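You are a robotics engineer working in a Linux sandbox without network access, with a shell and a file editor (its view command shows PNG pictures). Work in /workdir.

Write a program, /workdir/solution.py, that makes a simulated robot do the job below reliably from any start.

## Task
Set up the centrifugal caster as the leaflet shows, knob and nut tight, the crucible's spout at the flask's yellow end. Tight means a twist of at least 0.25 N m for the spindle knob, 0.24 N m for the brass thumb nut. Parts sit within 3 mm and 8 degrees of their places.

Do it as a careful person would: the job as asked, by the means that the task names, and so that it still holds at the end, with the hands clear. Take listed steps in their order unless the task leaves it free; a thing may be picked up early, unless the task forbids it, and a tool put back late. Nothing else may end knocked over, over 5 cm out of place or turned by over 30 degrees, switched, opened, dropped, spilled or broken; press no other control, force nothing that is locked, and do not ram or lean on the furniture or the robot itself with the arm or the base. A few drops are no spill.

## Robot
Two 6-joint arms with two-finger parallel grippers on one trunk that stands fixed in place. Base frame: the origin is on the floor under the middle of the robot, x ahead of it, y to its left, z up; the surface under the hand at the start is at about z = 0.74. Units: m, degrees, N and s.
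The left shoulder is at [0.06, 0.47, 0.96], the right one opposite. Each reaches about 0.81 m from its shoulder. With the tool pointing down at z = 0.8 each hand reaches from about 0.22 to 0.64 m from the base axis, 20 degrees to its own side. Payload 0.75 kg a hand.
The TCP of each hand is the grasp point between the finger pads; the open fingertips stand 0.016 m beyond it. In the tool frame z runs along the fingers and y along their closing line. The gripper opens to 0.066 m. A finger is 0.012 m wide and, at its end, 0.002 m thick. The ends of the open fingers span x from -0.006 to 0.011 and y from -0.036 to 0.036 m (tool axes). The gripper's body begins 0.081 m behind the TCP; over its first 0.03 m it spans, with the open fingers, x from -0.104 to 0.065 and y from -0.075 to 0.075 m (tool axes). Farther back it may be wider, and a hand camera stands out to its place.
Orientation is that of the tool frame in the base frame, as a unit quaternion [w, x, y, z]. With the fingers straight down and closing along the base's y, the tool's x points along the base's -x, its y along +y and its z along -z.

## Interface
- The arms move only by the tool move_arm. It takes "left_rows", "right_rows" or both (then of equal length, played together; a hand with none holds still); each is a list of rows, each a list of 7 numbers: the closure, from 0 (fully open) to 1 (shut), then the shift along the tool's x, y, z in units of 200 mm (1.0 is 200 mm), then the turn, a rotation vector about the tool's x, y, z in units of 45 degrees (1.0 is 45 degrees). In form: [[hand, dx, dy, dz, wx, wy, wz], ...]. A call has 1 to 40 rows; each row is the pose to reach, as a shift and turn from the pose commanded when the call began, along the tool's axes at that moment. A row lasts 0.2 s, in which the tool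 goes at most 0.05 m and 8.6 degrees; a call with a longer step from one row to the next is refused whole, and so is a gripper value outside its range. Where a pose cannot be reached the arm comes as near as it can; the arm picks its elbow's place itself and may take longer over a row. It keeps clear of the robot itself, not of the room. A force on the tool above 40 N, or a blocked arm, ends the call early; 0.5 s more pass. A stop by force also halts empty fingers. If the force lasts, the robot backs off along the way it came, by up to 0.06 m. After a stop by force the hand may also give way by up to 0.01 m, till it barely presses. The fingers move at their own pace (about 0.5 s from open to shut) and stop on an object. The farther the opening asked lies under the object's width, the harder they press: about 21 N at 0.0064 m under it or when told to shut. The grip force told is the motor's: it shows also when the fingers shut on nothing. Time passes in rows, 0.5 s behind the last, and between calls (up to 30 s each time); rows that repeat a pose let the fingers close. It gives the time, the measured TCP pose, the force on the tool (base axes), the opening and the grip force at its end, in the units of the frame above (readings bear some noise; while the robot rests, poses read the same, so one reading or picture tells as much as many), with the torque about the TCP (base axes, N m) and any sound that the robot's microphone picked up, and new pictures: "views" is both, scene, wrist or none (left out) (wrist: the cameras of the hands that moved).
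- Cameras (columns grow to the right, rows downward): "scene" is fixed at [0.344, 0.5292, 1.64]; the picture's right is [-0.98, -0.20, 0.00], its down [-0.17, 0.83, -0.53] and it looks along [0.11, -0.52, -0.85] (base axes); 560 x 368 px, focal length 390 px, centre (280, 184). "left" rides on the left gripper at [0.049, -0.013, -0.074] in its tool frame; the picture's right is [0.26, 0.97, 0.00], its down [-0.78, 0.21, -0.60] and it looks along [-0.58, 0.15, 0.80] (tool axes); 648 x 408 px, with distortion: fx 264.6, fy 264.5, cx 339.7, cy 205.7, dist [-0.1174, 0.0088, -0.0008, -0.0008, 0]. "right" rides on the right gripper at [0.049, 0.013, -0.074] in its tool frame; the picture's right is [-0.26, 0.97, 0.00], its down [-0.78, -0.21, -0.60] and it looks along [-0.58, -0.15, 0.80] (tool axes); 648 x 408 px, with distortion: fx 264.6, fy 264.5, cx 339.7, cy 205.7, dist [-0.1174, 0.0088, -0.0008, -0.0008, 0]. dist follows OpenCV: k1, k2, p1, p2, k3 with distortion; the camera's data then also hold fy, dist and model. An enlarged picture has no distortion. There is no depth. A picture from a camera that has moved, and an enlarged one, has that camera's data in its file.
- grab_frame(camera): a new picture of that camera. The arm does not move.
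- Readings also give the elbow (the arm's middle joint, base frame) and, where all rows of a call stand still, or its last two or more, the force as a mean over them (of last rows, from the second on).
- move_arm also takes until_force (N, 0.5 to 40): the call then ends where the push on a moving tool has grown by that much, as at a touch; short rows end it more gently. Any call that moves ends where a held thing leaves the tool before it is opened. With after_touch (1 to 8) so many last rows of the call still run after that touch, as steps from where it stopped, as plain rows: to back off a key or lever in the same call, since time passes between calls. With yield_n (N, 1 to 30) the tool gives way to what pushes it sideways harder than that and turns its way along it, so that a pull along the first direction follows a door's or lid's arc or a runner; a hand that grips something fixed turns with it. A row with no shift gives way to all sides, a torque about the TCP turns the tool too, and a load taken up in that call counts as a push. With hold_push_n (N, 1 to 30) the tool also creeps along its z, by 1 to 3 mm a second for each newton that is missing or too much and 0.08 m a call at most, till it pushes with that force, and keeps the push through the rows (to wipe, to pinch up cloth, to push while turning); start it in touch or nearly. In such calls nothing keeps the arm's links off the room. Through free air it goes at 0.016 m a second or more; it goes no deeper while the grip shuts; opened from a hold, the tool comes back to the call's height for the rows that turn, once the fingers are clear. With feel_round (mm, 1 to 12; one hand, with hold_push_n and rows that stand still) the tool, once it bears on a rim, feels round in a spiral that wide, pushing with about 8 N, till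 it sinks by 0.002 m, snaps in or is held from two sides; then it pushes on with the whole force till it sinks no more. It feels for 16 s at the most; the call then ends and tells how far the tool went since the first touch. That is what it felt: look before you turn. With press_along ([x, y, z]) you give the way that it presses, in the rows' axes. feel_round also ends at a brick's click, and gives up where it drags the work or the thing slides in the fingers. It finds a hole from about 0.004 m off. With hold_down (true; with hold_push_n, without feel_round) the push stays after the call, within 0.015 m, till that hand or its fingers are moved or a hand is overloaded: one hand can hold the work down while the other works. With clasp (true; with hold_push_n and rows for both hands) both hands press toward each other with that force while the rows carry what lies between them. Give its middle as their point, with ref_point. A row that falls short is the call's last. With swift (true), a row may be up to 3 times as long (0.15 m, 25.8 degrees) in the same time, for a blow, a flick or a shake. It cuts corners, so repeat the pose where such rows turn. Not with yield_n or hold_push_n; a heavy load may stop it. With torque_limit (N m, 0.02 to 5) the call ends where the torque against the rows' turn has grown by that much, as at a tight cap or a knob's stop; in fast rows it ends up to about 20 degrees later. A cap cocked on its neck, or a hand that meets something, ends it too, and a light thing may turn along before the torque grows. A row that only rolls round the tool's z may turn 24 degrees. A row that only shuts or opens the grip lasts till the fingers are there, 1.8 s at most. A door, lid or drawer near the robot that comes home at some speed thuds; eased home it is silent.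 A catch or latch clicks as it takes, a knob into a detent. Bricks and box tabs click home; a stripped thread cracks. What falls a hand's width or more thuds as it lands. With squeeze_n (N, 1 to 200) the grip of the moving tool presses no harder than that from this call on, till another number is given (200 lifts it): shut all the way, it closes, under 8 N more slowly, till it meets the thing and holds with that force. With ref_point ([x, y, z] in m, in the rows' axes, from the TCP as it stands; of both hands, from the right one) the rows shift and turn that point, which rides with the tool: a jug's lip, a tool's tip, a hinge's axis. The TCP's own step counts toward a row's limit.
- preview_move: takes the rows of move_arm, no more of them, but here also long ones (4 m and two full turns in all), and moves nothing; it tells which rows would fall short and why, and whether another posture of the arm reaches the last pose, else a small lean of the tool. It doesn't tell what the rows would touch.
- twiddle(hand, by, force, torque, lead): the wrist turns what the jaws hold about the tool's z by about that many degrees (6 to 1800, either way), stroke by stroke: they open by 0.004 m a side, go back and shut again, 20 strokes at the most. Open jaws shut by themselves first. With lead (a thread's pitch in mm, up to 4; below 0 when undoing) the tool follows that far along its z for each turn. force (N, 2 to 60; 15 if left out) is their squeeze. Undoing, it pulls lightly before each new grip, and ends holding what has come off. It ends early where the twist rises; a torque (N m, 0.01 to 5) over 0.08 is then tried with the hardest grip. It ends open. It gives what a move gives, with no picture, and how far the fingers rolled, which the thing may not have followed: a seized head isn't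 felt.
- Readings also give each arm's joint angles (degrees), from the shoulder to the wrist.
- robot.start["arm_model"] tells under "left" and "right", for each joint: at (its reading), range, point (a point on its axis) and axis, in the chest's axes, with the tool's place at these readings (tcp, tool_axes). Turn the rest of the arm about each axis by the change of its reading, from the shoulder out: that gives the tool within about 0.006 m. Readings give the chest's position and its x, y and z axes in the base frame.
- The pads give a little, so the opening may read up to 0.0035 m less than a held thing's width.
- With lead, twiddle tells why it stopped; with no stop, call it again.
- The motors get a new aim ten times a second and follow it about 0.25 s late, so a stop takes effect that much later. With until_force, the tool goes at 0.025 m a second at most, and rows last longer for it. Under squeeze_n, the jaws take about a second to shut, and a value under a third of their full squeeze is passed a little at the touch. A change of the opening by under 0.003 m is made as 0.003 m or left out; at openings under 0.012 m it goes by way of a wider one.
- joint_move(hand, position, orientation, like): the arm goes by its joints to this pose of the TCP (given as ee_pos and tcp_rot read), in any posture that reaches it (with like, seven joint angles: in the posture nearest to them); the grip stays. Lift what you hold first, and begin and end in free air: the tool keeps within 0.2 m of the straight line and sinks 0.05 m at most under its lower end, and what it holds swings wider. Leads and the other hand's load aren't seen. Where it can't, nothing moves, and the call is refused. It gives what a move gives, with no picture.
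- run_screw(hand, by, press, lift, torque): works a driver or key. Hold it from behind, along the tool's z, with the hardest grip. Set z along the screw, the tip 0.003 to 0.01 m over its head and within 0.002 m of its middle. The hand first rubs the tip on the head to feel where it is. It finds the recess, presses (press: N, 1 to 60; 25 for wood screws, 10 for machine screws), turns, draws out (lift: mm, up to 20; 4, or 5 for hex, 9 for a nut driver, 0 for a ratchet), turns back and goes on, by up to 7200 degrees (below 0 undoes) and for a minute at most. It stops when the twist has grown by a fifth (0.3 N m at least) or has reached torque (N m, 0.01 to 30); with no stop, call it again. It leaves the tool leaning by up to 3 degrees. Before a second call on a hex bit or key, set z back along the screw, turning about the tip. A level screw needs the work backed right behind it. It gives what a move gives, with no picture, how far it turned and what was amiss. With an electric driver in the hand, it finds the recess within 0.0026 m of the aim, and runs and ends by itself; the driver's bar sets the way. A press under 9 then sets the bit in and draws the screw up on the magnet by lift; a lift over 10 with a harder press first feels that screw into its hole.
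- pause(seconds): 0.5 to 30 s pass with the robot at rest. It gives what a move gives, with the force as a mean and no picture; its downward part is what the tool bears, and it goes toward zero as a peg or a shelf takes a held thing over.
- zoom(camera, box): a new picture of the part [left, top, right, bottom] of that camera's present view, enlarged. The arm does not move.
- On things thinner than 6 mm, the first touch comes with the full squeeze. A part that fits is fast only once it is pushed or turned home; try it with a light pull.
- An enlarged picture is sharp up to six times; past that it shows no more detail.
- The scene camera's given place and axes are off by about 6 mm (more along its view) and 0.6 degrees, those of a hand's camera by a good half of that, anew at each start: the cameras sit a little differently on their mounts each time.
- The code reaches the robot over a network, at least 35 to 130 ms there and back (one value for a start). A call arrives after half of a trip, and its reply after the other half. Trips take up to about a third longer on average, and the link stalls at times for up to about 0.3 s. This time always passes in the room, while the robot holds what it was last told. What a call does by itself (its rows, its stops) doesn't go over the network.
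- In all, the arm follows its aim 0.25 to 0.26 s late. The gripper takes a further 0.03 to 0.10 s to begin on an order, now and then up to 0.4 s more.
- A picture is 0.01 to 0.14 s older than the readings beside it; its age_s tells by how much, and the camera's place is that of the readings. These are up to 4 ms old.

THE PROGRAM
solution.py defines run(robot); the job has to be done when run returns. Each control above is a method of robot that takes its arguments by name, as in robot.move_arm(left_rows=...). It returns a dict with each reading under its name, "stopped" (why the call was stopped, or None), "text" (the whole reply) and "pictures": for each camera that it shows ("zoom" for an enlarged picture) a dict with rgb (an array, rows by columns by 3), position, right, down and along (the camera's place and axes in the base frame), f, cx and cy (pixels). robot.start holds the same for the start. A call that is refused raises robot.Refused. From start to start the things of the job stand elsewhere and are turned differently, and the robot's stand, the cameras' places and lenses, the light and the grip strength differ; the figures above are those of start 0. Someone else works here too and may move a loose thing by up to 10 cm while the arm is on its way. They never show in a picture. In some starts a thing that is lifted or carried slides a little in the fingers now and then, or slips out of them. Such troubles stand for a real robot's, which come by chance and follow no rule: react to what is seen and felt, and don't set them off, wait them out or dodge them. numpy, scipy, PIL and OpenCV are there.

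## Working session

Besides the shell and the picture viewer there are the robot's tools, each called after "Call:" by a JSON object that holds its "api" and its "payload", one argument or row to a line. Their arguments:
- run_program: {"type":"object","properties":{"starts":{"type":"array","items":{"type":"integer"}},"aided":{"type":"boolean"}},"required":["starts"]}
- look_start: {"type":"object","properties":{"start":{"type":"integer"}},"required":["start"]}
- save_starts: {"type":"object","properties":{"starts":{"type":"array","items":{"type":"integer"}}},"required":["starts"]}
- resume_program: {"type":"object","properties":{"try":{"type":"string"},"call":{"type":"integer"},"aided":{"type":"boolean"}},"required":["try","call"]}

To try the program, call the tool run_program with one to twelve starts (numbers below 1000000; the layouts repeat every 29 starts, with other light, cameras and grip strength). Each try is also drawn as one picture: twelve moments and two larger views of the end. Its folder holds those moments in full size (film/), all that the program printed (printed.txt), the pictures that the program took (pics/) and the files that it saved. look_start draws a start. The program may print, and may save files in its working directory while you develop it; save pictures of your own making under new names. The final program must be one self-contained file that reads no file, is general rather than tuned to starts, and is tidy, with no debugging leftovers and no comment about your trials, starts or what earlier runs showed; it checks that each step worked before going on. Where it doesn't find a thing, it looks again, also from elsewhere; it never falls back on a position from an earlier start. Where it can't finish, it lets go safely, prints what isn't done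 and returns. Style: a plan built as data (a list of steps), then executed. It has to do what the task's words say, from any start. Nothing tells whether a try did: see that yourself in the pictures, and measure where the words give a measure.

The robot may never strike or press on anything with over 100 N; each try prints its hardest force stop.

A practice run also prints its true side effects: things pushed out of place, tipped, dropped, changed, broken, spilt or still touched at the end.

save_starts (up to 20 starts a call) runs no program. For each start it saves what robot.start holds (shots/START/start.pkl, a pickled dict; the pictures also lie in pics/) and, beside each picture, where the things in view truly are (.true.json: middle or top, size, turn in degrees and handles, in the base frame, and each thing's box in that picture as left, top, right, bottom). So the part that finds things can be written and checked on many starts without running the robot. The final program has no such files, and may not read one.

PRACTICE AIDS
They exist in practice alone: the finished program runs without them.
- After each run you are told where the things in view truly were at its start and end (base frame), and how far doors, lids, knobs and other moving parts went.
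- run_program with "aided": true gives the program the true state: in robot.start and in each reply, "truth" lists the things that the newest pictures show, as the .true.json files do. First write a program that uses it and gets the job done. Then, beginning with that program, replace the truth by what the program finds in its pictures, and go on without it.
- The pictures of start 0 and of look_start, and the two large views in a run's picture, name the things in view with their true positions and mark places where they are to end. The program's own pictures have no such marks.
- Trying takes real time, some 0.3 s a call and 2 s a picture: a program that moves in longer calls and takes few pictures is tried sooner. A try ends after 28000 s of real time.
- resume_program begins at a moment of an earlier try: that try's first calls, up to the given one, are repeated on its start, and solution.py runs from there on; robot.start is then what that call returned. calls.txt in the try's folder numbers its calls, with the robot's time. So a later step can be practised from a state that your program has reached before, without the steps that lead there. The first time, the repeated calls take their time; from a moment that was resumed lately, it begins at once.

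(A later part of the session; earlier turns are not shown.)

```bash
cd /workdir; cat src/i_skills.py
```

```text
# ------------------------------------------------------------------ the skills

PITCH = 1.5 * MM
PLAY = slack(0.4, 0.2, 0.1, 1.5)
JOINT_DRAG = 0.15
RUBS = np.array([(3.5, 0), (4.5, 2.5), (3.5, 0), (6, 3), (4, 1), (8, 2)]) * MM


class Seat(namedtuple("Seat", "anchor place entries loose aside swing")):
    """A part's place on the base or the arm, and the way there as the plan gives it."""

    @property
    def T(self):
        return self.anchor.T @ self.place

    def holding(self, hand, height, short=0.0):
        """The tool's pose that holds its part at this height over the seat, or so much nearer to the shoulder."""
        swing = self.swing * np.clip((height - self.entries[-1] - 8 * MM) / 0.014, 0, 1)
        tool = self.T @ pose(UP * height, rz(swing)) @ inv(hand.held.T)
        return pose(short * unit((hand.shoulder - wrist_of(tool)) * (1, 1, 0))) @ tool

    def miss(self, hand):
        return between(self.T, hand.T @ hand.held.T)

    def catches(self, T):
        """Whether a part at T is on the seat's pin or within its rim."""
        miss = between(self.T, T)
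        return norm(miss[:2]) < 6 * MM and -0.01 < miss[2] < self.entries[0] - 3 * MM

    def bears(self, T):
        """Whether a part at T sits on the seat; one that is down on its pins is centred by them."""
        miss = between(self.T, T)
        return norm(miss[:2]) < (2.5 if self.loose else 5) * MM and abs(miss[2]) < 3 * MM and norm(miss[3:]) < 6 * DEG


class Fitter(Workplace):
    """Takes parts from the bench and puts them on the caster."""

    # -------------------------------------------------------------- taking and letting go

    def approach(self, hand, part, grasp):
        hand.grip(grasp.opening)
        self.travel(hand, backed(part.T, grasp, 0.06))
        for height, near, doubt in ((60, 15, 15), (24, 4, 5), (4, 3, 3)):
            hand.go(backed(part.T, grasp, height * MM), near * MM, near * MM, 0.01)
            if not self.sight(hand, part, doubt * MM):
                self.miss(part, hand)
                raise Trouble(f"the {part.name} is not where it was")
        hand.go(part.T @ grasp.G, 1.5 * MM, 1.2 * MM, 3 * MM)
        if norm(between(hand.T, part.T @ grasp.G)[:3]) > 4 * MM:
            self.misgrasps[part.name, hand, grasp.width] += 1
            raise Trouble(f"the fingers do not get to the {part.name}")

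    def pinch(self, hand, part, grasp):
        hand.grip(0.0)
        if abs(hand.gap + 1 * MM - grasp.width) > 3.5 * MM:
            self.misgrasps[part.name, hand, grasp.width] += 1
            raise Trouble(f"the fingers missed the {part.name}")

    def grab(self, part, move):
        hand, grasp = move.hand, move.grasp
        self.approach(hand, part, grasp)
        self.pinch(hand, part, grasp)
        middle = apply(inv(hand.T) @ part.T @ grasp.G, PAD)
        part.T, part.held = pose((0, -middle[1], 0)) @ inv(hand.T) @ part.T, True
        hand.held, hand.grasp, hand.load = part, grasp, part.load

    def lift(self, hand):
        part, grasp, lying = hand.held, hand.grasp, hand.T @ hand.held.T
        away = backed(hand.T @ inv(grasp.G), grasp, 0.04 if grasp.slant else 0.022)
        hand.follow(hand.line(away, 8 * MM), free=False)
        if hand.T[2, 3] < away[2, 3] - 0.013 and hand.effort(hand.q, hand.load) > 0.88:
            hand.strength *= min(hand.effort(hand.q, hand.load), 0.98)
            self.set_down(hand, flattened(hand.T @ part.T, lying[2, 3]))
            raise Trouble(f"the {part.name} is too heavy to lift from there")
        self.check_held(hand)

    def check_held(self, hand):
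        near = apply(hand.held.T, hand.held.shape.skin)
        self.find_held(hand, hand.picture(near[norm(near) < 0.1], 8 * MM))

    def let_go(self, hand):
        hand.grip(release_opening(hand.grasp))
        hand.empty()

    def lay_down(self, hand, goal):
        self.travel(hand, raised(goal, 0.02) @ inv(hand.held.T))
        try:
            self.check_held(hand)
        except Trouble:
            if not hand.holds():
                raise
        self.set_down(hand, goal)

    def set_down(self, hand, goal):
        part = hand.held
        hand.follow(hand.line(raised(goal, -2 * MM) @ inv(part.T), 4 * MM), free=False)
        if apply(hand.T @ part.T, part.shape.corners)[:, 2].min() > goal[2, 3] + 7 * MM:
            self.obstacles.append(Body(part.name, goal))
            raise Trouble(f"something lies where the {part.name} was to be laid")
        self.let_go(hand)
        part.T = flattened(part.T, goal[2, 3])
        hand.rise(0.03, 0.01)
        if not self.sight(hand, part, 8 * MM):
            self.miss(part, hand)
            raise Trouble(f"the {part.name} did not stay where it was laid")

    def shift(self, part, move):
        """Take a part to another place on the bench."""
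        self.grab(part, move)
        self.lift(move.hand)
        self.lay_down(move.hand, move.goal)

    def slide(self, part, move):
        """Draw a part nearer while the bench bears most of it."""
        self.grab(part, move)
        move.hand.load *= 0.35
        self.set_down(move.hand, move.goal)

    def put_aside(self, hand):
        grasp = hand.grasp._replace(G=inv(hand.held.T))
        move = stopover(self, Body(hand.held.name, hand.T @ hand.held.T), [Move(0, hand, grasp, None)])
        if not move.hand:
            raise Trouble(f"there is no place to lay the {hand.held.name} down")
        self.lay_down(hand, move.goal)

    def lower_anywhere(self, hand):
        """Let the held part down onto whatever is under it."""
        while apply(hand.T @ hand.held.T, hand.held.shape.corners)[:, 2].min() > BENCH + 3 * MM:
            height = hand.T[2, 3]
            hand.rise(-6 * MM)
            if hand.T[2, 3] > height - 2 * MM:
                break
        self.let_go(hand)

    # -------------------------------------------------------------- putting parts on the caster

    def caster(self):
        return {self.base: slack(), self.rotor: PLAY} if self.rotor else {self.base: slack()}

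    def around(self, hand, seat):
        """Points of the caster near a seat, and as far from it as it takes to see some past what is held."""
        skin = apply(seat.anchor.T, seat.anchor.shape.skin)
        shown = apply(seat.anchor.T, outline(hand.view, hand.T, seat.anchor, self.screens(hand))[0])
        return np.vstack([skin[norm(skin - seat.T[:3, 3]) < 0.07], shown[norm(shown - seat.T[:3, 3]).argsort()[:90]]])

    def look_at_seat(self, hand, seat, doubt):
        return self.look(hand, {seat.anchor: None, **self.caster()}, doubt, self.around(hand, seat))

    def swung(self, hand, seat):
        """The seat with as much of its swing as suits the hand."""
        def cost(option):
            tool = option.holding(hand, seat.entries[0] + 0.02)
            strain = strain_at(hand, hand.grasp, tool @ hand.held.T, 0.0, hand.load)
            return strain + 2 * abs(option.swing) if self.passes(hand, tool, 0.015) else np.inf

        return min((seat._replace(swing=seat.swing * k / 3) for k in (0, 1, -1, 2, -2, 3, -3)), key=cost)

    def hover(self, hand, seat):
        """Bring the held part over its seat, coming from the shoulder's side and looking on the way."""
        self.travel(hand, hand.eased(seat.holding(hand, seat.entries[0] + 0.03, seat.aside + 3 * MM)))
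        seen = self.look_at_seat(hand, seat, 0.012)
        for height, short, near, pace in ((17, 0.4 * seat.aside, 4, 8), (7, 0, 2.5, 4)):
            hand.go(seat.holding(hand, seat.entries[0] + height * MM, short), near * MM, 4 * MM, pace * MM, 3)
            seen |= self.look_at_seat(hand, seat, near * MM if seen else 0.012)
        if not seen:
            raise Trouble(f"the caster's {seat.anchor.name} does not show as it should")

    def bring(self, hand, seat, height):
        heights = np.linspace(seat.miss(hand)[2], height, len(hand.line(seat.holding(hand, height), 2.5 * MM)) + 1)
        hand.follow([hand.eased(seat.holding(hand, z)) for z in heights[1:]], free=False)

    def enter(self, hand, seat):
        """Get the held part onto each pin, and past each rim, that it meets on its way down."""
        ways, tries = [(0, 0)] * 3 * seat.loose + list(RUBS), Counter()
        while True:
            miss = seat.miss(hand)
            ahead = seat.entries[seat.entries < miss[2] + 7 * MM * norm(miss[3:5]) + 2.5 * MM]
            if len(ahead) < len(seat.entries) and norm(miss[:2]) > 7 * MM:
                raise Trouble(f"the {hand.held.name} has come down beside its seat")
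            if not len(ahead):
                return
            entry = ahead[0]
            if tries[entry] == len(ways):
                raise Trouble(f"the {hand.held.name} does not go on")
            if tries[entry] and miss[2] > entry - 1.8 * MM or miss[2] > entry + 9 * MM:
                self.bring(hand, seat, entry + 6 * MM)
                self.look_at_seat(hand, seat, 2 * MM)
            radius, short = ways[tries[entry]]
            if radius:
                height = min(seat.miss(hand)[2], entry + 0.5 * MM)
                hand.rub(seat.holding(hand, height, short * (hand.load < HEAVY)), hand.held.T[:3, 3], radius)
            else:
                self.bring(hand, seat, entry - 6 * MM)
            self.look_at_seat(hand, seat, 2 * MM)
            tries[entry] += 1

    def lower(self, hand, seat):
        """Lower the held part onto its seat, a piece at a time, working it loose where it sticks."""
        lowest = 0.0 if seat.loose else -2 * MM
        for _ in range(8):
            height = max(seat.miss(hand)[2] - 0.016, lowest)
            self.bring(hand, seat, height)
            if seat.miss(hand)[2] > height + 6 * MM:
                hand.rub(seat.holding(hand, seat.miss(hand)[2]), hand.held.T[:3, 3], RUBS[0, 0])
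                self.look_at_seat(hand, seat, 2 * MM)
            if seat.miss(hand)[2] < (3 if height == lowest else 1.5) * MM:
                return

    def centre(self, hand, seat):
        """Lift the held part and set it down again till it is in the middle of its seat."""
        for near in np.linspace(0.9, 1.8, 8) * MM:
            self.look_at_seat(hand, seat, 2 * MM)
            if norm(seat.miss(hand)[:2]) < near:
                return
            hand.follow([raised(hand.T, 3 * MM)] + [seat.holding(hand, height * MM) for height in (4, 4, 4, 2, 0.5)],
                        free=False)

    def mount(self, hand, seat):
        """Put the held part on its seat and let go."""
        seat = self.swung(hand, seat)
        if not seat.catches(hand.T @ hand.held.T):
            self.lift(hand)
            self.hover(hand, seat)
        self.enter(hand, seat)
        self.lower(hand, seat)
        if seat.loose:
            self.centre(hand, seat)
        self.let_go(hand)

    def inspect(self, hand, part, seat):
        """Rise till a part on the caster shows, and measure it: on its seat, where it was let go, or stuck on
        its way down."""
        free = {part: slack(2, 3, 2, 6 * (part.kind.symmetry < ROUND)), **self.caster()}
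        stuck = [raised(seat.T, height) for height in np.arange(5 * MM, seat.entries[0] + 3 * MM, 5 * MM)]
        left = part.T
        for _ in range(4):
            hand.rise(0.025, 6 * MM)
            part.T = seat.T
            if part.name != "arm" and share_seen(hand.view, hand.T, part, self.screens(hand)) < 0.4:
                continue
            self.look_at_seat(hand, seat, 4 * MM)
            for T in [seat.T, left] + stuck:
                part.T = T
                if self.look(hand, free, 3 * MM, np.vstack([apply(T, part.shape.corners), self.around(hand, seat)])):
                    return
        self.miss(part, hand)
        raise Trouble(f"the {part.name} does not show on its seat")

    # -------------------------------------------------------------- turning a thread

    def stroke_for(self, part):
        """The hand, the grasp and the arc round the part's axis for the longest easy stroke."""
        best, yaws = (0.0, None, None, None), np.arange(-24, 24) * 7.5 * DEG
        for hand, lean in product(self.hands, LEANS[LEANS > 0]):
            grasp = grasp_for(PINCHES[part.name][0], 0.0, lean)
            poses = [pose(part.T[:3, 3], rz(yaw)) for yaw in yaws]
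            arc = []
            for yaw, T in zip(yaws, poses):
                easy = strain_at(hand, grasp, T) < 3 and \
                    crowding(self, hand, part, grasp, raised(T, -9 * MM), False) < 2.5
                arc = (arc + [yaw])[-17:] if easy else []
                worth = len(arc) - 2 * grasp.cost
                if len(arc) > 3 and (worth > best[0] or not best[1]):
                    best = worth, hand, grasp, (arc[-1], arc[0])
        if not best[1]:
            raise Trouble(f"no hand can turn the {part.name}")
        return best[1:]

    def swing(self, hand, part, grasp, first, last):
        """Take the hand round the part's axis. Gives the twist against it at the end."""
        yaws = np.linspace(first, last, int(abs(last - first) / (7.6 * DEG)) + 2)[1:]
        aims, _ = hand.leads([hand.readings_for(pose(part.T[:3, 3], rz(yaw)) @ grasp.G) for yaw in yaws])
        hand.send(aims + aims[-1:] * 2)
        return hand.reply[hand.side + "_ft_torque"][2]

    def screw(self, part, seat, twist):
        """Turn a knob or nut down its thread, stroke by stroke, till it takes more than this twist."""
        hand, grasp, (first, last) = self.stroke_for(part)
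        self.approach(hand, part, grasp._replace(G=inv(part.T) @ pose(part.T[:3, 3], rz(first)) @ grasp.G))
        readings, peaks = [], []
        for _ in range(int(10 * 2 * np.pi / (first - last))):
            self.look(hand, {part: slack(0.3, 2, 0.1, 15), **self.caster()}, 3 * MM)
            near = between(seat.T, part.T)[2] < 2 * MM
            self.pinch(hand, part, grasp)
            drag = np.clip(np.percentile(readings, 30), 0.05, 0.25) if len(readings) > 4 else JOINT_DRAG
            yaw, felt = first, [0.0]
            while yaw > last + DEG and min(felt[-2:]) < 1.8 * twist:
                here, yaw = yaw, max(last, yaw - (7.5 if max(felt) > 0.08 else 15) * DEG) if near else last
                felt.append(self.swing(hand, part, grasp, here, yaw) - drag)
            hand.grip(grasp.opening)
            readings += [felt[1] + drag] * (not near)
            peaks += [max(felt)] * bool(near and sorted(felt)[-2] > 1.1 * twist)
            if near and min(felt[-2:]) > 1.8 * twist or len(peaks) == 2:
                hand.rise(0.025, 6 * MM)
                return
            part.T = part.T @ pose(UP * PITCH * (yaw - first) / (2 * np.pi), rz(yaw - first))
            self.swing(hand, part, grasp, yaw, first)
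            hand.go(pose(part.T[:3, 3], rz(first)) @ grasp.G, 2 * MM, 2 * MM, 3 * MM)
        raise Trouble(f"the {part.name} does not get tight")
```

```bash
cd /workdir; cat src/j_plan.py
```

```text
# ------------------------------------------------------------------ the plan

# seat: the part's place on the base or the arm; thread: how far over it the part is left, to be screwed down;
# entries: how far over that it meets a pin or a rim; loose: no pin centres it; aside: from how far to the side
# it comes, where it would hide its seat; swing: how far it may be turned above its last pin. In mm, degrees, N m.
Task = namedtuple("Task", "action part on seat entries loose aside swing thread twist",
                  defaults=[None, None, (), False, 0, 0, 0, 0])
PLAN = [
    Task("locate", "base"),
    Task("find", "parts"),
    Task("make room for", "arm"),
    Task("fit", "arm", "base", (0, 0, 62), entries=[38, 9], aside=70, swing=24),
    Task("fit", "collar", "base", (0, 0, 74), entries=[26]),
    Task("fit", "knob", "base", (0, 0, 84), entries=[7], thread=9),
    Task("tighten", "knob", "base", (0, 0, 84), twist=0.25),
    Task("fit", "large weight", "arm", (-120, 0, 12), entries=[52.5]),
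    Task("fit", "large weight", "arm", (-120, 0, 24), entries=[40.5]),
    Task("fit", "small weight", "arm", (-120, 0, 36), entries=[28.5]),
    Task("fit", "nut", "arm", (-120, 0, 48), entries=[9.5], thread=7),
    Task("tighten", "nut", "arm", (-120, 0, 48), twist=0.24),
    Task("fit", "cradle", "arm", (142, 0, 12), entries=[7]),
    Task("fit", "carriage", "arm", (68, 0, 12), entries=[7]),
    Task("fit", "crucible", "arm", (68, 0, 20), entries=[8], loose=True),
    Task("fit", "flask", "arm", (142, 0, 21), entries=[45, 32], loose=True),
]
FITS = [task for task in PLAN if task.action == "fit"]
ATTEMPTS = 8


class Job(Fitter):
    def seat_of(self, task):
        return Seat(self.base if task.on == "base" else self.rotor, pose((task.seat + UP * task.thread) * MM),
                    np.array(task.entries) * MM, task.loose, task.aside * MM, task.swing * DEG)

    def part_for(self, task):
        """A loose part of the kind that the step needs; what has gone missing is searched for first."""
        self.search_lost()
        if all(part.name != task.part for part in self.loose) and self.survey([task.part]):
            raise Trouble(f"no {task.part} is to be seen")
        seat = self.seat_of(task).T
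        return min((part for part in self.loose if part.name == task.part), key=lambda part: norm((part.T - seat)[:3, 3]))

    def search_lost(self):
        while self.lost:
            self.survey([self.lost[-1].name], self.lost[-1].T[:3, 3])
            self.lost.pop()

    def ready_move(self, part, goal, lift):
        """The move that takes the part to its goal, after laying it down elsewhere if that helps."""
        ideal = best_move(self, part, None, goal, lift)
        for tolerance in (3, 5, 7, np.inf, np.inf) if ideal.hand else ():
            direct = best_move(self, part, part.T, goal, lift)
            if direct.cost < ideal.cost + tolerance:
                return direct
            firsts = pickups(self, part)
            detour = stopover(self, part, firsts, ideal)
            if direct.hand and not detour.hand:
                return direct
            if not detour.hand:
                detour = stopover(self, part, pickups(self, part, 400), ideal)
            if not detour.hand:
                detour = stopover(self, part, firsts, toward=ideal.hand) if firsts else slide_for(self, part)
            if not detour.hand:
                break
            (self.shift if firsts else self.slide)(part, detour)
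        raise Trouble(f"no grasp takes the {part.name} to its place")

    def attach(self, part):
        """Count a part as one with the arm from now on."""
        self.loose = [other for other in self.loose if other is not part]
        if self.rotor:
            self.rotor.shape = self.rotor.shape.joined(part.shape, inv(self.rotor.T) @ part.T)
        else:
            self.rotor = part

    @contextmanager
    def imagine(self, tasks):
        """For a while, think of these steps as done."""
        loose, self.loose = self.loose, [part for part in self.loose if part.name != "arm"]
        for task in tasks:
            self.attach(Body(task.part, self.seat_of(task).T))
        yield
        self.loose, self.rotor = loose, None

    # -------------------------------------------------------------- the steps

    def locate(self, _):
        self.base = None
        for hand in self.hands:
            hand.jump(joints_for(hand.shoulder, hand.home))
        self.find_base()

    def find(self, _):
        wanted = Counter(task.part for task in FITS) - Counter(part.name for part in self.loose)
        missing = self.survey(sorted(wanted.elements(), key=lambda name: -KINDS[name].patch[4]))
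        if missing:
            raise Trouble("not to be seen: " + ", ".join(missing))
        self.find_leaflet()

    def make_room_for(self, _):
        """Move away the parts that would be hard to get at once the arm is on."""
        self.search_lost()
        for part in [part for part in self.loose if part.name != "arm"]:
            number = max(k for k, task in enumerate(FITS) if task.part == part.name)
            task, others = FITS[number], list(self.loose)
            with self.imagine(FITS[:number]):
                later = best_move(self, part, part.T, None)
            if later.cost < 1 and not later.grasp.slant:
                continue
            firsts = pickups(self, part)
            if firsts and (later.cost > firsts[0].cost + 1 or later.grasp.slant):
                with self.imagine(FITS[:number]):
                    ideal = best_move(self, part, None, self.seat_of(task).T)
                    self.loose = others
                    detour = stopover(self, part, firsts, ideal)
                if detour.hand:
                    self.shift(part, detour)

    def fit(self, task):
        seat, part = self.seat_of(task), self.part_for(task)
        move = self.ready_move(part, seat.T, seat.entries[0] + 0.03)
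        hand, seat = move.hand, seat._replace(place=inv(seat.anchor.T) @ move.goal)
        self.grab(part, move)
        try:
            self.mount(hand, seat)
        except Trouble as trouble:
            fell_on = part.held and not hand.holds() and norm(seat.miss(hand)[:2]) < 0.01
            if not (fell_on or part.held and seat.catches(hand.T @ part.T) and not seat.loose):
                raise
            print(f"fit the {part.name}: {trouble}")
            self.let_go(hand)
            self.recover()
        self.inspect(hand, part, seat)
        if not seat.bears(part.T):
            raise Trouble(f"the {part.name} does not sit right")
        if not task.thread:
            self.attach(part)

    def tighten(self, task):
        part = self.part_for(task)
        self.screw(part, self.seat_of(task), task.twist)
        self.attach(part)

    # -------------------------------------------------------------- when a step goes wrong

    def recover(self):
        """Get the hands free of whatever they touch, and lay down what they hold."""
        for hand in self.hands:
            if hand.held and not hand.holds():
                self.miss(hand.held, hand)
            if not hand.held:
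                hand.grip(min(WIDEST, hand.gap + 0.012))
            if hand.T[2, 3] < 1.0:
                hand.rise(0.06, 0.01)
            hand.renew_aim()
            if hand.held:
                self.put_aside(hand)

    def carry_out(self, task):
        """Do a step, trying again where it goes wrong. Gives whether it is done."""
        for attempt in range(ATTEMPTS):
            try:
                if attempt:
                    self.recover()
                getattr(self, task.action.replace(" ", "_"))(task)
                return True
            except (Trouble, self.robot.Refused) as trouble:
                print(f"{task.action} the {task.part}: {trouble}")
        return False

    def withdraw(self):
        for attempt in range(5):
            with suppress(Trouble, self.robot.Refused):
                for hand in self.hands:
                    if hand.held and attempt > 2:
                        self.lower_anywhere(hand)
                self.recover()
                for hand in self.hands:
                    self.travel(hand, hand.home)
                return


def run(robot):
    job = Job(robot)
    left = list(dropwhile(job.carry_out, PLAN))
    job.withdraw()
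    print("Not done: " + "; ".join(f"{task.action} the {task.part}" for task in left) if left
          else "The caster is set up.")
```

```bash
cd /workdir; cat src/e_hand.py
```

```text
# ------------------------------------------------------------------ the robot's arms

UPPER_ARM, FOREARM, HAND, KINK = 0.3059, 0.3, 0.1997, 11.31 * DEG
JOINT_RANGE = np.array([[-170, -100, 28.5, -150, 10, -173], [170, 69.5, 170, 150, 124, 173]]) * DEG
FLANGE = np.array([[0, 0, 1.0], [0, 1, 0], [-1, 0, 0]])
DOWN = np.diag([-1.0, 1, -1])
WIDEST = 0.066
TRUNK_FRONT, TRUNK_TOP = 0.178, 0.847
SHOULDER_TORQUE, HEAVY = 12.0, 0.5
PRESS = 5 * MM
OUTERMOST = np.vstack([oblong(-15, 15, -75, 75, -81), oblong(0, 59, -25, 25, -80), oblong(-24, 24, -56, 56, -45),
                       oblong(-104, 30, -25, 25, -105), oblong(-30, 30, -25, 25, -150)]) * MM


class Trouble(Exception):
    """Something did not go as planned."""


def chain(shoulder, q):
    """The tool's pose at these joint angles, and a point on each joint's axis with that axis."""
    R0 = rz(q[0])
    elbow = shoulder + R0 @ ry(q[1] + KINK) @ UP * UPPER_ARM
    R2 = R0 @ ry(q[1] + q[2] - np.pi / 2)
    wrist = elbow + R2[:, 0] * FOREARM
    R4 = R2 @ rx(q[3]) @ ry(q[4])
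    T = pose(wrist + R4[:, 0] * HAND, R4 @ rx(q[5]) @ FLANGE)
    return T, [shoulder, shoulder, elbow, wrist, wrist, wrist], [UP, R0[:, 1], R0[:, 1], R2[:, 0], R4[:, 1], R4[:, 0]]


def jacobian(shoulder, q):
    """How the tool shifts and turns, in its own axes, with each joint."""
    T, points, axes = chain(shoulder, q)
    return np.c_[np.cross(axes, T[:3, 3] - points) @ T[:3, :3], axes @ T[:3, :3]].T


def wrist_of(T):
    return T[:3, 3] - HAND * T[:3, 2]


def joints_for(shoulder, T):
    w = wrist_of(T) - shoulder
    d = np.clip(norm(w), 0.05, UPPER_ARM + FOREARM - 1e-4)
    waist = np.arctan2(w[1], w[0])
    lift = np.arctan2(norm(w[:2]), w[2]) - np.arccos((UPPER_ARM ** 2 + d * d - FOREARM ** 2) / (2 * UPPER_ARM * d))
    bend = np.pi - np.arccos((UPPER_ARM ** 2 + FOREARM ** 2 - d * d) / (2 * UPPER_ARM * FOREARM))
    M = (rz(waist) @ ry(lift + bend - np.pi / 2)).T @ T[:3, :3] @ FLANGE.T
    return np.array([waist, lift - KINK, bend + KINK, np.arctan2(M[1, 0], -M[2, 0]),
                     np.arccos(np.clip(M[0, 0], -1, 1)), np.arctan2(M[0, 1], M[0, 2])])


def tool_turn(heading=0.0, lean=0.0, cant=0.0):
    """Fingers down, then leaned so that they point toward a heading, and canted to one side."""
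    return rz(heading) @ rx(cant) @ ry(-lean) @ DOWN


class Errors:
    """What the pictures have told about the readings: offsets of the six joints and a shift in the
    room, as a Gaussian process over the posture, the load and the time."""

    def __init__(self):
        self.states, self.slopes, self.values, self.noises = np.zeros((0, 8)), [], [], []
        self.weights = np.zeros((0, 9))
        self.count = 0

    @staticmethod
    def kernel(a, b):
        apart = a[:, None] - b
        near = np.exp(-0.5 * (norm(apart[..., :6])[..., None] / (20 * DEG)) ** 2)
        lately = 0.6 ** abs(apart[..., 7:])
        load = (a[:, None, 6:7] * b[:, 6:7]) * np.array([0, 1, 1, 0.5, 0.5, 0])
        joints = 3 ** 2 + 1.2 ** 2 * np.exp(-0.5 * (apart[..., :6] / (35 * DEG)) ** 2) + 0.2 ** 2 * near + 4 * load
        shift = np.array([15, 15, 3]) ** 2 + 0.7 ** 2 * near + 0.5 ** 2 * lately
        return np.concatenate([(joints + 0.1 ** 2 * lately) * DEG ** 2, shift * MM ** 2], -1)

    def at(self, q, load):
        return (self.kernel(np.r_[q, load, self.count][None], self.states)[0] * self.weights).sum(0)

    def learn(self, q, load, slope, value, noise):
        self.count += 1
        self.states = np.vstack([self.states, np.r_[q, load, self.count]])[-60:]
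        self.slopes, self.values, self.noises = (
            (old + [new])[-60:] for old, new in ((self.slopes, slope), (self.values, value), (self.noises, noise)))
        J, n = np.array(self.slopes), len(self.states)
        K = np.einsum("aik,abk,bjk->aibj", J, self.kernel(self.states, self.states), J, optimize=True)
        K[np.arange(n), :, np.arange(n)] += self.noises
        solved = np.linalg.solve(K.reshape(6 * n, 6 * n), np.ravel(self.values))
        self.weights = np.einsum("aik,ai->ak", J, solved.reshape(n, 6))


class Hand:
    """An arm with its gripper and camera. Poses given to it and taken from it are true ones."""

    def __init__(self, robot, side):
        self.robot, self.side = robot, side
        self.sign = 1 if side == "left" else -1
        self.shoulder = np.array([0.06, 0.47 * self.sign, 0.96])
        self.flip = np.array([-self.sign, 1, 1, -self.sign, 1, -self.sign])
        self.errors, self.held, self.grasp, self.load, self.opening = Errors(), None, None, 0.0, WIDEST
        self.extra_sag, self.extra_rub, self.strength = np.zeros(6), np.zeros(6), SHOULDER_TORQUE
        self.read(robot.start)
        self.aim, self.aim_known = self.q, False
        self.lens = robot.start["pictures"][side]
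        self.told_mount = self.mount = inv(self.read_pose(self.q)) @ camera_pose(self.lens)
        self.view = Picture(self.lens, self.mount)
        self.home = pose((0.28, 0.42 * self.sign, 1.06), DOWN)

    def read_pose(self, q):
        return chain(self.shoulder, q)[0]

    def true_pose(self, q):
        error = self.errors.at(q, self.load)
        return pose(error[6:]) @ self.read_pose(q + error[:6])

    def readings_for(self, T):
        q = joints_for(self.shoulder, T)
        for _ in range(3):
            error = self.errors.at(q, self.load)
            q = joints_for(self.shoulder, pose(-error[6:]) @ T) - error[:6]
        return q

    @property
    def T(self):
        return self.true_pose(self.q)

    def read(self, reply):
        self.reply = reply
        self.gap = reply[self.side + "_finger_gap"]
        self.q = np.delete(reply[self.side + "_joint angles"], 2) * DEG * self.flip
        turned = Rotation.from_quat(np.roll(reply[self.side + "_tcp_rot"], -1)).as_matrix()
        self.sharpen(pose(reply[self.side + "_ee_pos"], turned), 0.04 * DEG)

    def sharpen(self, T, doubt):
        """Bring the joint readings into line with a reading of the tool's pose."""
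        weights = 1 / slack(0.12, 0.12, 0.06, 0.06)
        J = jacobian(self.shoulder, self.q) * weights[:, None]
        miss = between(self.read_pose(self.q), T) * weights
        self.q = self.q + np.linalg.solve(J.T @ J + np.eye(6) / doubt ** 2, J.T @ miss)

    def learn(self, T, covariance):
        """Take in that a picture shows the tool at T."""
        error = self.errors.at(self.q, self.load)
        for _ in range(2):
            guess = pose(error[6:]) @ self.read_pose(self.q + error[:6])
            slope = np.c_[jacobian(self.shoulder, self.q + error[:6]), np.r_[guess[:3, :3].T, np.zeros((3, 3))]]
            miss = between(guess, T)
            value = miss + slope @ error
            spread = np.r_[[(2 * DEG) ** 2] * 6, [(5 * MM) ** 2] * 3][:, None] * slope.T
            error = error + spread @ np.linalg.solve(slope @ spread + covariance, miss)
        self.errors.learn(self.q, self.load, slope, value, covariance)

    def lag(self, q, way):
        """How far the soft joints stay from their aim when they come from below (1) or above (-1)."""
        T, points, axes = chain(self.shoulder, q)
        sinks = -np.cross(axes, T[:3, 3] - points)[:, 2]
        out = norm((points[3] - self.shoulder)[:2])
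        sag = sinks * (np.array([0, 0, 0.8, 2.2, 2.0, 0]) + self.load * np.array([0, 2.1, 3.5, 9, 9, 0]))
        sag[1] += 3.1 * out
        rub = np.array([0.14, 0.55 + 0.47 * sag[1], 0.45, 0.15, 0.2, 0.2])
        return (sag - way * rub) * DEG + self.extra_sag - way * self.extra_rub

    def send(self, aims, openings=None, **options):
        """Play these joint aims, one a row."""
        rows, last = [], self.aim
        for aim, opening in zip(aims, openings or [self.opening] * len(aims)):
            x = between(self.read_pose(last), self.read_pose(aim))
            count = int(max(norm(x[:3]) / 0.047, norm(x[3:]) / (8.2 * DEG))) + 1
            rows += [(last + (aim - last) * k / count, opening) for k in range(1, count + 1)]
            last = aim
        for first in range(0, len(rows), 40):
            part, origin = rows[first:first + 40], self.read_pose(self.aim)
            options[self.side + "_rows"] = [
                np.r_[1 - opening / WIDEST, between(origin, self.read_pose(aim)) / slack(200, 200, 45, 45)].tolist()
                for aim, opening in part]
            self.read(self.robot.move_arm(**options))
            self.aim, self.opening = part[-1]
            if self.reply["stopped"] or "out of reach" in self.reply["text"]:
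                self.aim, self.aim_known = self.q, False
            if self.reply["stopped"]:
                raise Trouble(f"the {self.side} arm stopped: {self.reply['stopped']}")

    def jump(self, q):
        """Go by the joints, after which the motors' aim is known exactly."""
        T = self.read_pose(q)
        self.read(self.robot.joint_move(
            hand=self.side, position=T[:3, 3].tolist(), like=np.insert(q * self.flip / DEG, 2, 0).tolist(),
            orientation=np.roll(Rotation.from_matrix(T[:3, :3]).as_quat(), 1).tolist()))
        self.aim, self.aim_known = q, True

    def renew_aim(self):
        if not self.aim_known:
            self.jump(np.clip(self.q - self.lag(self.q, 0), *JOINT_RANGE))

    def leads(self, path):
        """The aims that lead the joints through these readings, and the way that each goes last."""
        way, aims = np.zeros(6), []
        for last, q in zip([self.q] + path, path):
            way = np.clip(way + (q - last) / (0.08 * DEG), -1, 1)
            aims.append(np.clip(q - self.lag(q, way), *JOINT_RANGE))
        return aims, way

    def follow(self, poses, free=True):
        """Go through these poses, one a row, and ease off so that the joints stay where they are.
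        In free air a share of the miss is allowed for from then on."""
        path = [self.readings_for(T) for T in poses]
        aims, way = self.leads(path)
        self.send(aims + [aims[-1], np.clip(path[-1] - self.lag(path[-1], 0), *JOINT_RANGE)])
        if free:
            self.aim_known &= abs(self.q - path[-1])[[0, 3, 4, 5]].max() < 1.6 * DEG
            if norm(self.T[:3, 3] - poses[-1][:3, 3]) > 0.015:
                self.aim_known, self.extra_sag, self.extra_rub = False, np.zeros(6), np.zeros(6)
                raise Trouble(f"the {self.side} hand was held up")
            miss = 0.25 * np.clip(self.q - path[-1], -0.6 * DEG, 0.6 * DEG) * self.aim_known
            miss[1] *= way[1] > 0 or self.lifts(self.q, self.load)
            self.extra_sag += miss
            self.extra_rub[1] -= miss[1] * way[1]
            self.renew_aim()

    def line(self, T, pace=0.02):
        """Poses from here to T, with the wrist on a straight line."""
        start = self.T
        x = between(start, T)
        count = int(max(norm(x[:3]) / pace, norm(x[3:]) / (6 * DEG))) + 1
        return [pose(wrist_of(start) * (1 - t) + wrist_of(T) * t, start[:3, :3] @ turn(x[3:] * t)) @ pose(UP * HAND)
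                for t in np.arange(1, count + 1) / count]

    def go(self, T, across=5 * MM, height=6 * MM, pace=0.02, tries=5):
        """Go straight to T and correct till the tool is within these distances of it."""
        for _ in range(tries):
            goal = self.eased(T)
            miss = self.T[:3, 3] - goal[:3, 3]
            if norm(miss[:2]) < across and abs(miss[2]) < height and norm(between(self.T, goal)[3:]) < 1.2 * DEG:
                break
            self.follow(self.line(goal, pace))

    def rub(self, T, point, radius):
        """Go to T and press a little, sweeping a point of the tool to and fro in one direction after another.
        The shoulder presses; under a heavy load, which would take it too far, the elbow does."""
        heavy = self.load > HEAVY
        q = self.readings_for(raised(self.eased(raised(T, -PRESS), heavy), 0 if heavy else PRESS))
        true, points, axes = chain(self.shoulder, q + self.errors.at(q, self.load)[:6])
        lever = np.cross(axes, apply(true, point) - points).T
        t = np.arange(1, 39)[:, None]
        sweeps = radius * np.sin(t * np.pi / 4) * np.c_[np.cos(t * np.pi / 38), np.sin(t * np.pi / 38), 0 * t]
        rolls = radius / 0.17 * np.sin(t * np.pi / 2.6)
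        wiggle = np.c_[0 * t, 0 * t, np.linalg.solve(lever[:, 2:5], (sweeps - rolls * lever[:, 5]).T).T, rolls]
        aim = q - self.lag(q, np.eye(6)[2 if heavy else 1])
        aim[1] -= 0 if heavy else PRESS / lever[2, 1]
        self.send(list(np.clip(self.aim + np.minimum(t / 6, 1) * (aim + wiggle - self.aim), *JOINT_RANGE)) + [aim])

    def effort(self, q, load):
        """The share of its strength that the shoulder needs to lift the arm with a load."""
        T, points, _ = chain(self.shoulder, q)
        out = ([points[2], points[3], T[:3, 3]] - self.shoulder) @ rz(q[0])[:, 0]
        return out @ (9.5, 8.0, 3.5 + 9.81 * load) / self.strength

    def lifts(self, q, load):
        return self.effort(q, load) < 0.96

    def gets_to(self, T):
        """Whether the way to T spares the shoulder a lift that is beyond it with what it holds now."""
        return self.lifts(self.q, self.load) or not self.held or \
            self.readings_for(raised(T, self.T[2, 3] - T[2, 3] - 0.03))[1] > self.q[1]

    def tipped(self, T, pivot, angle):
        """T, tipped about a point away from the shoulder."""
        return pose(pivot, turn(unit(np.cross(UP, wrist_of(T) - self.shoulder)) * angle)) @ pose(-pivot) @ T

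    def eased(self, T, shoulder_rests=False):
        """T, tipped about the held part or the fingertips as far as it takes to reach it and to spare the
        shoulder a lift that is beyond it."""
        pivot, angles = (T @ self.held.T if self.held else T)[:3, 3], np.arange(-15, 5) * DEG
        _, lift, bend, *_ = np.transpose([self.readings_for(self.tipped(T, pivot, angle)) for angle in angles])
        resting, farthest = np.interp([self.q[1], JOINT_RANGE[1, 1] - DEG], np.maximum.accumulate(lift), angles)
        straightest = np.interp(-JOINT_RANGE[0, 2] - 2.5 * DEG, -bend, angles)
        wanted = resting if shoulder_rests or resting > 0 and not self.lifts(self.q, self.load) else 0.0
        return self.tipped(T, pivot, min(wanted, farthest, straightest))

    def rise(self, height, pace=0.02):
        self.follow(self.line(self.eased(raised(self.T, height)), pace), free=False)

    def grip(self, opening):
        if opening != self.opening:
            self.send([self.aim], [opening])

    def holds(self):
        return self.gap > max(self.grasp.width - 6 * MM, 0.5 * MM)

    def empty(self):
        self.held.T, self.held.held = self.T @ self.held.T, False
        self.held, self.load = None, 0.0

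    def strain(self, T, load=0.0, lifting=False):
        """How awkward a pose is; infinite where it is out of reach or the load cannot be lifted from it."""
        if norm(wrist_of(T) - self.shoulder) > 0.63:
            return np.inf
        q = self.readings_for(T)
        if (q < JOINT_RANGE[0] + 3 * DEG).any() or (q > JOINT_RANGE[1] - 3 * DEG).any():
            return np.inf
        room, effort = self.trunk_room(q), self.effort(q, load)
        if room < 4 * MM or lifting and effort > 0.965:
            return np.inf
        q = q / DEG
        return (max(0, 60 - q[2]) / 18) ** 2 + (max(0, 40 - q[4]) / 20) ** 2 + (q[3] / 70) ** 2 + (q[5] / 130) ** 2 \
            + max(0, 2 - room / 0.008) ** 2 + (25 if lifting else 8) * max(0, effort - 0.88)

    def trunk_room(self, q):
        x, _, z = apply(self.read_pose(q), OUTERMOST).T
        return np.maximum(x - TRUNK_FRONT, z - TRUNK_TOP).min()

    def calibrate(self):
        """Find where the camera sits from where it shows the open fingers."""
        self.grip(WIDEST)
        jaws, here = self.jaws(), np.eye(4)
        picture = self.picture(oblong(0, 0, -0.036, 0.036, 0.01), 0.012)
        snap(picture, here, jaws, [pose(self.mount[:3, 2] * d * MM) for d in range(-15, 16, 3)], (), 0.012)
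        for reach in (25, 10):
            fit([picture], here, slack(), {jaws: slack(5, 5, 0.07, 0.07)}, reach=reach)
        if jaws.support > 0.65:
            self.view.mount = self.mount = inv(jaws.T) @ self.mount
        return jaws.support > 0.65

    def jaws(self):
        return Body("jaws", np.eye(4), True, jaws_shape(round(self.gap / MM, 1)))

    def picture(self, points=None, margin=0.0):
        """A picture of the whole view, or enlarged so that it holds these points of the tool frame."""
        if points is None:
            data = self.robot.grab_frame(camera=self.side)["pictures"][self.side]
        else:
            X = apply(inv(self.mount), points)
            X = np.concatenate([X + (a, b, 0) for a in (-margin, margin) for b in (-margin, margin)])
            flat = np.clip(X[:, :2] / np.maximum(X[:, 2:], 0.01), (-1.5, -1), (1.5, 1))
            r2, (k1, k2) = (flat ** 2).sum(1, keepdims=True), self.lens["dist"][:2]
            uv = flat * (1 + k1 * r2 + k2 * r2 ** 2) * self.lens["f"] + (self.lens["cx"], self.lens["cy"])
            whole = np.array(self.lens["rgb"].shape[1::-1])
            size = whole * np.clip((np.ptp(uv, axis=0) / whole).max(), 1 / 6, 0.9)
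            corner = np.clip((uv.min(0) + uv.max(0) - size) / 2, 0, whole - size)
            box = np.r_[corner, corner + size].astype(int).tolist()
            data = self.robot.zoom(camera=self.side, box=box)["pictures"]["zoom"]
        self.sharpen(camera_pose(data) @ inv(self.told_mount), 0.1 * DEG)
        return Picture(data, self.mount)
```

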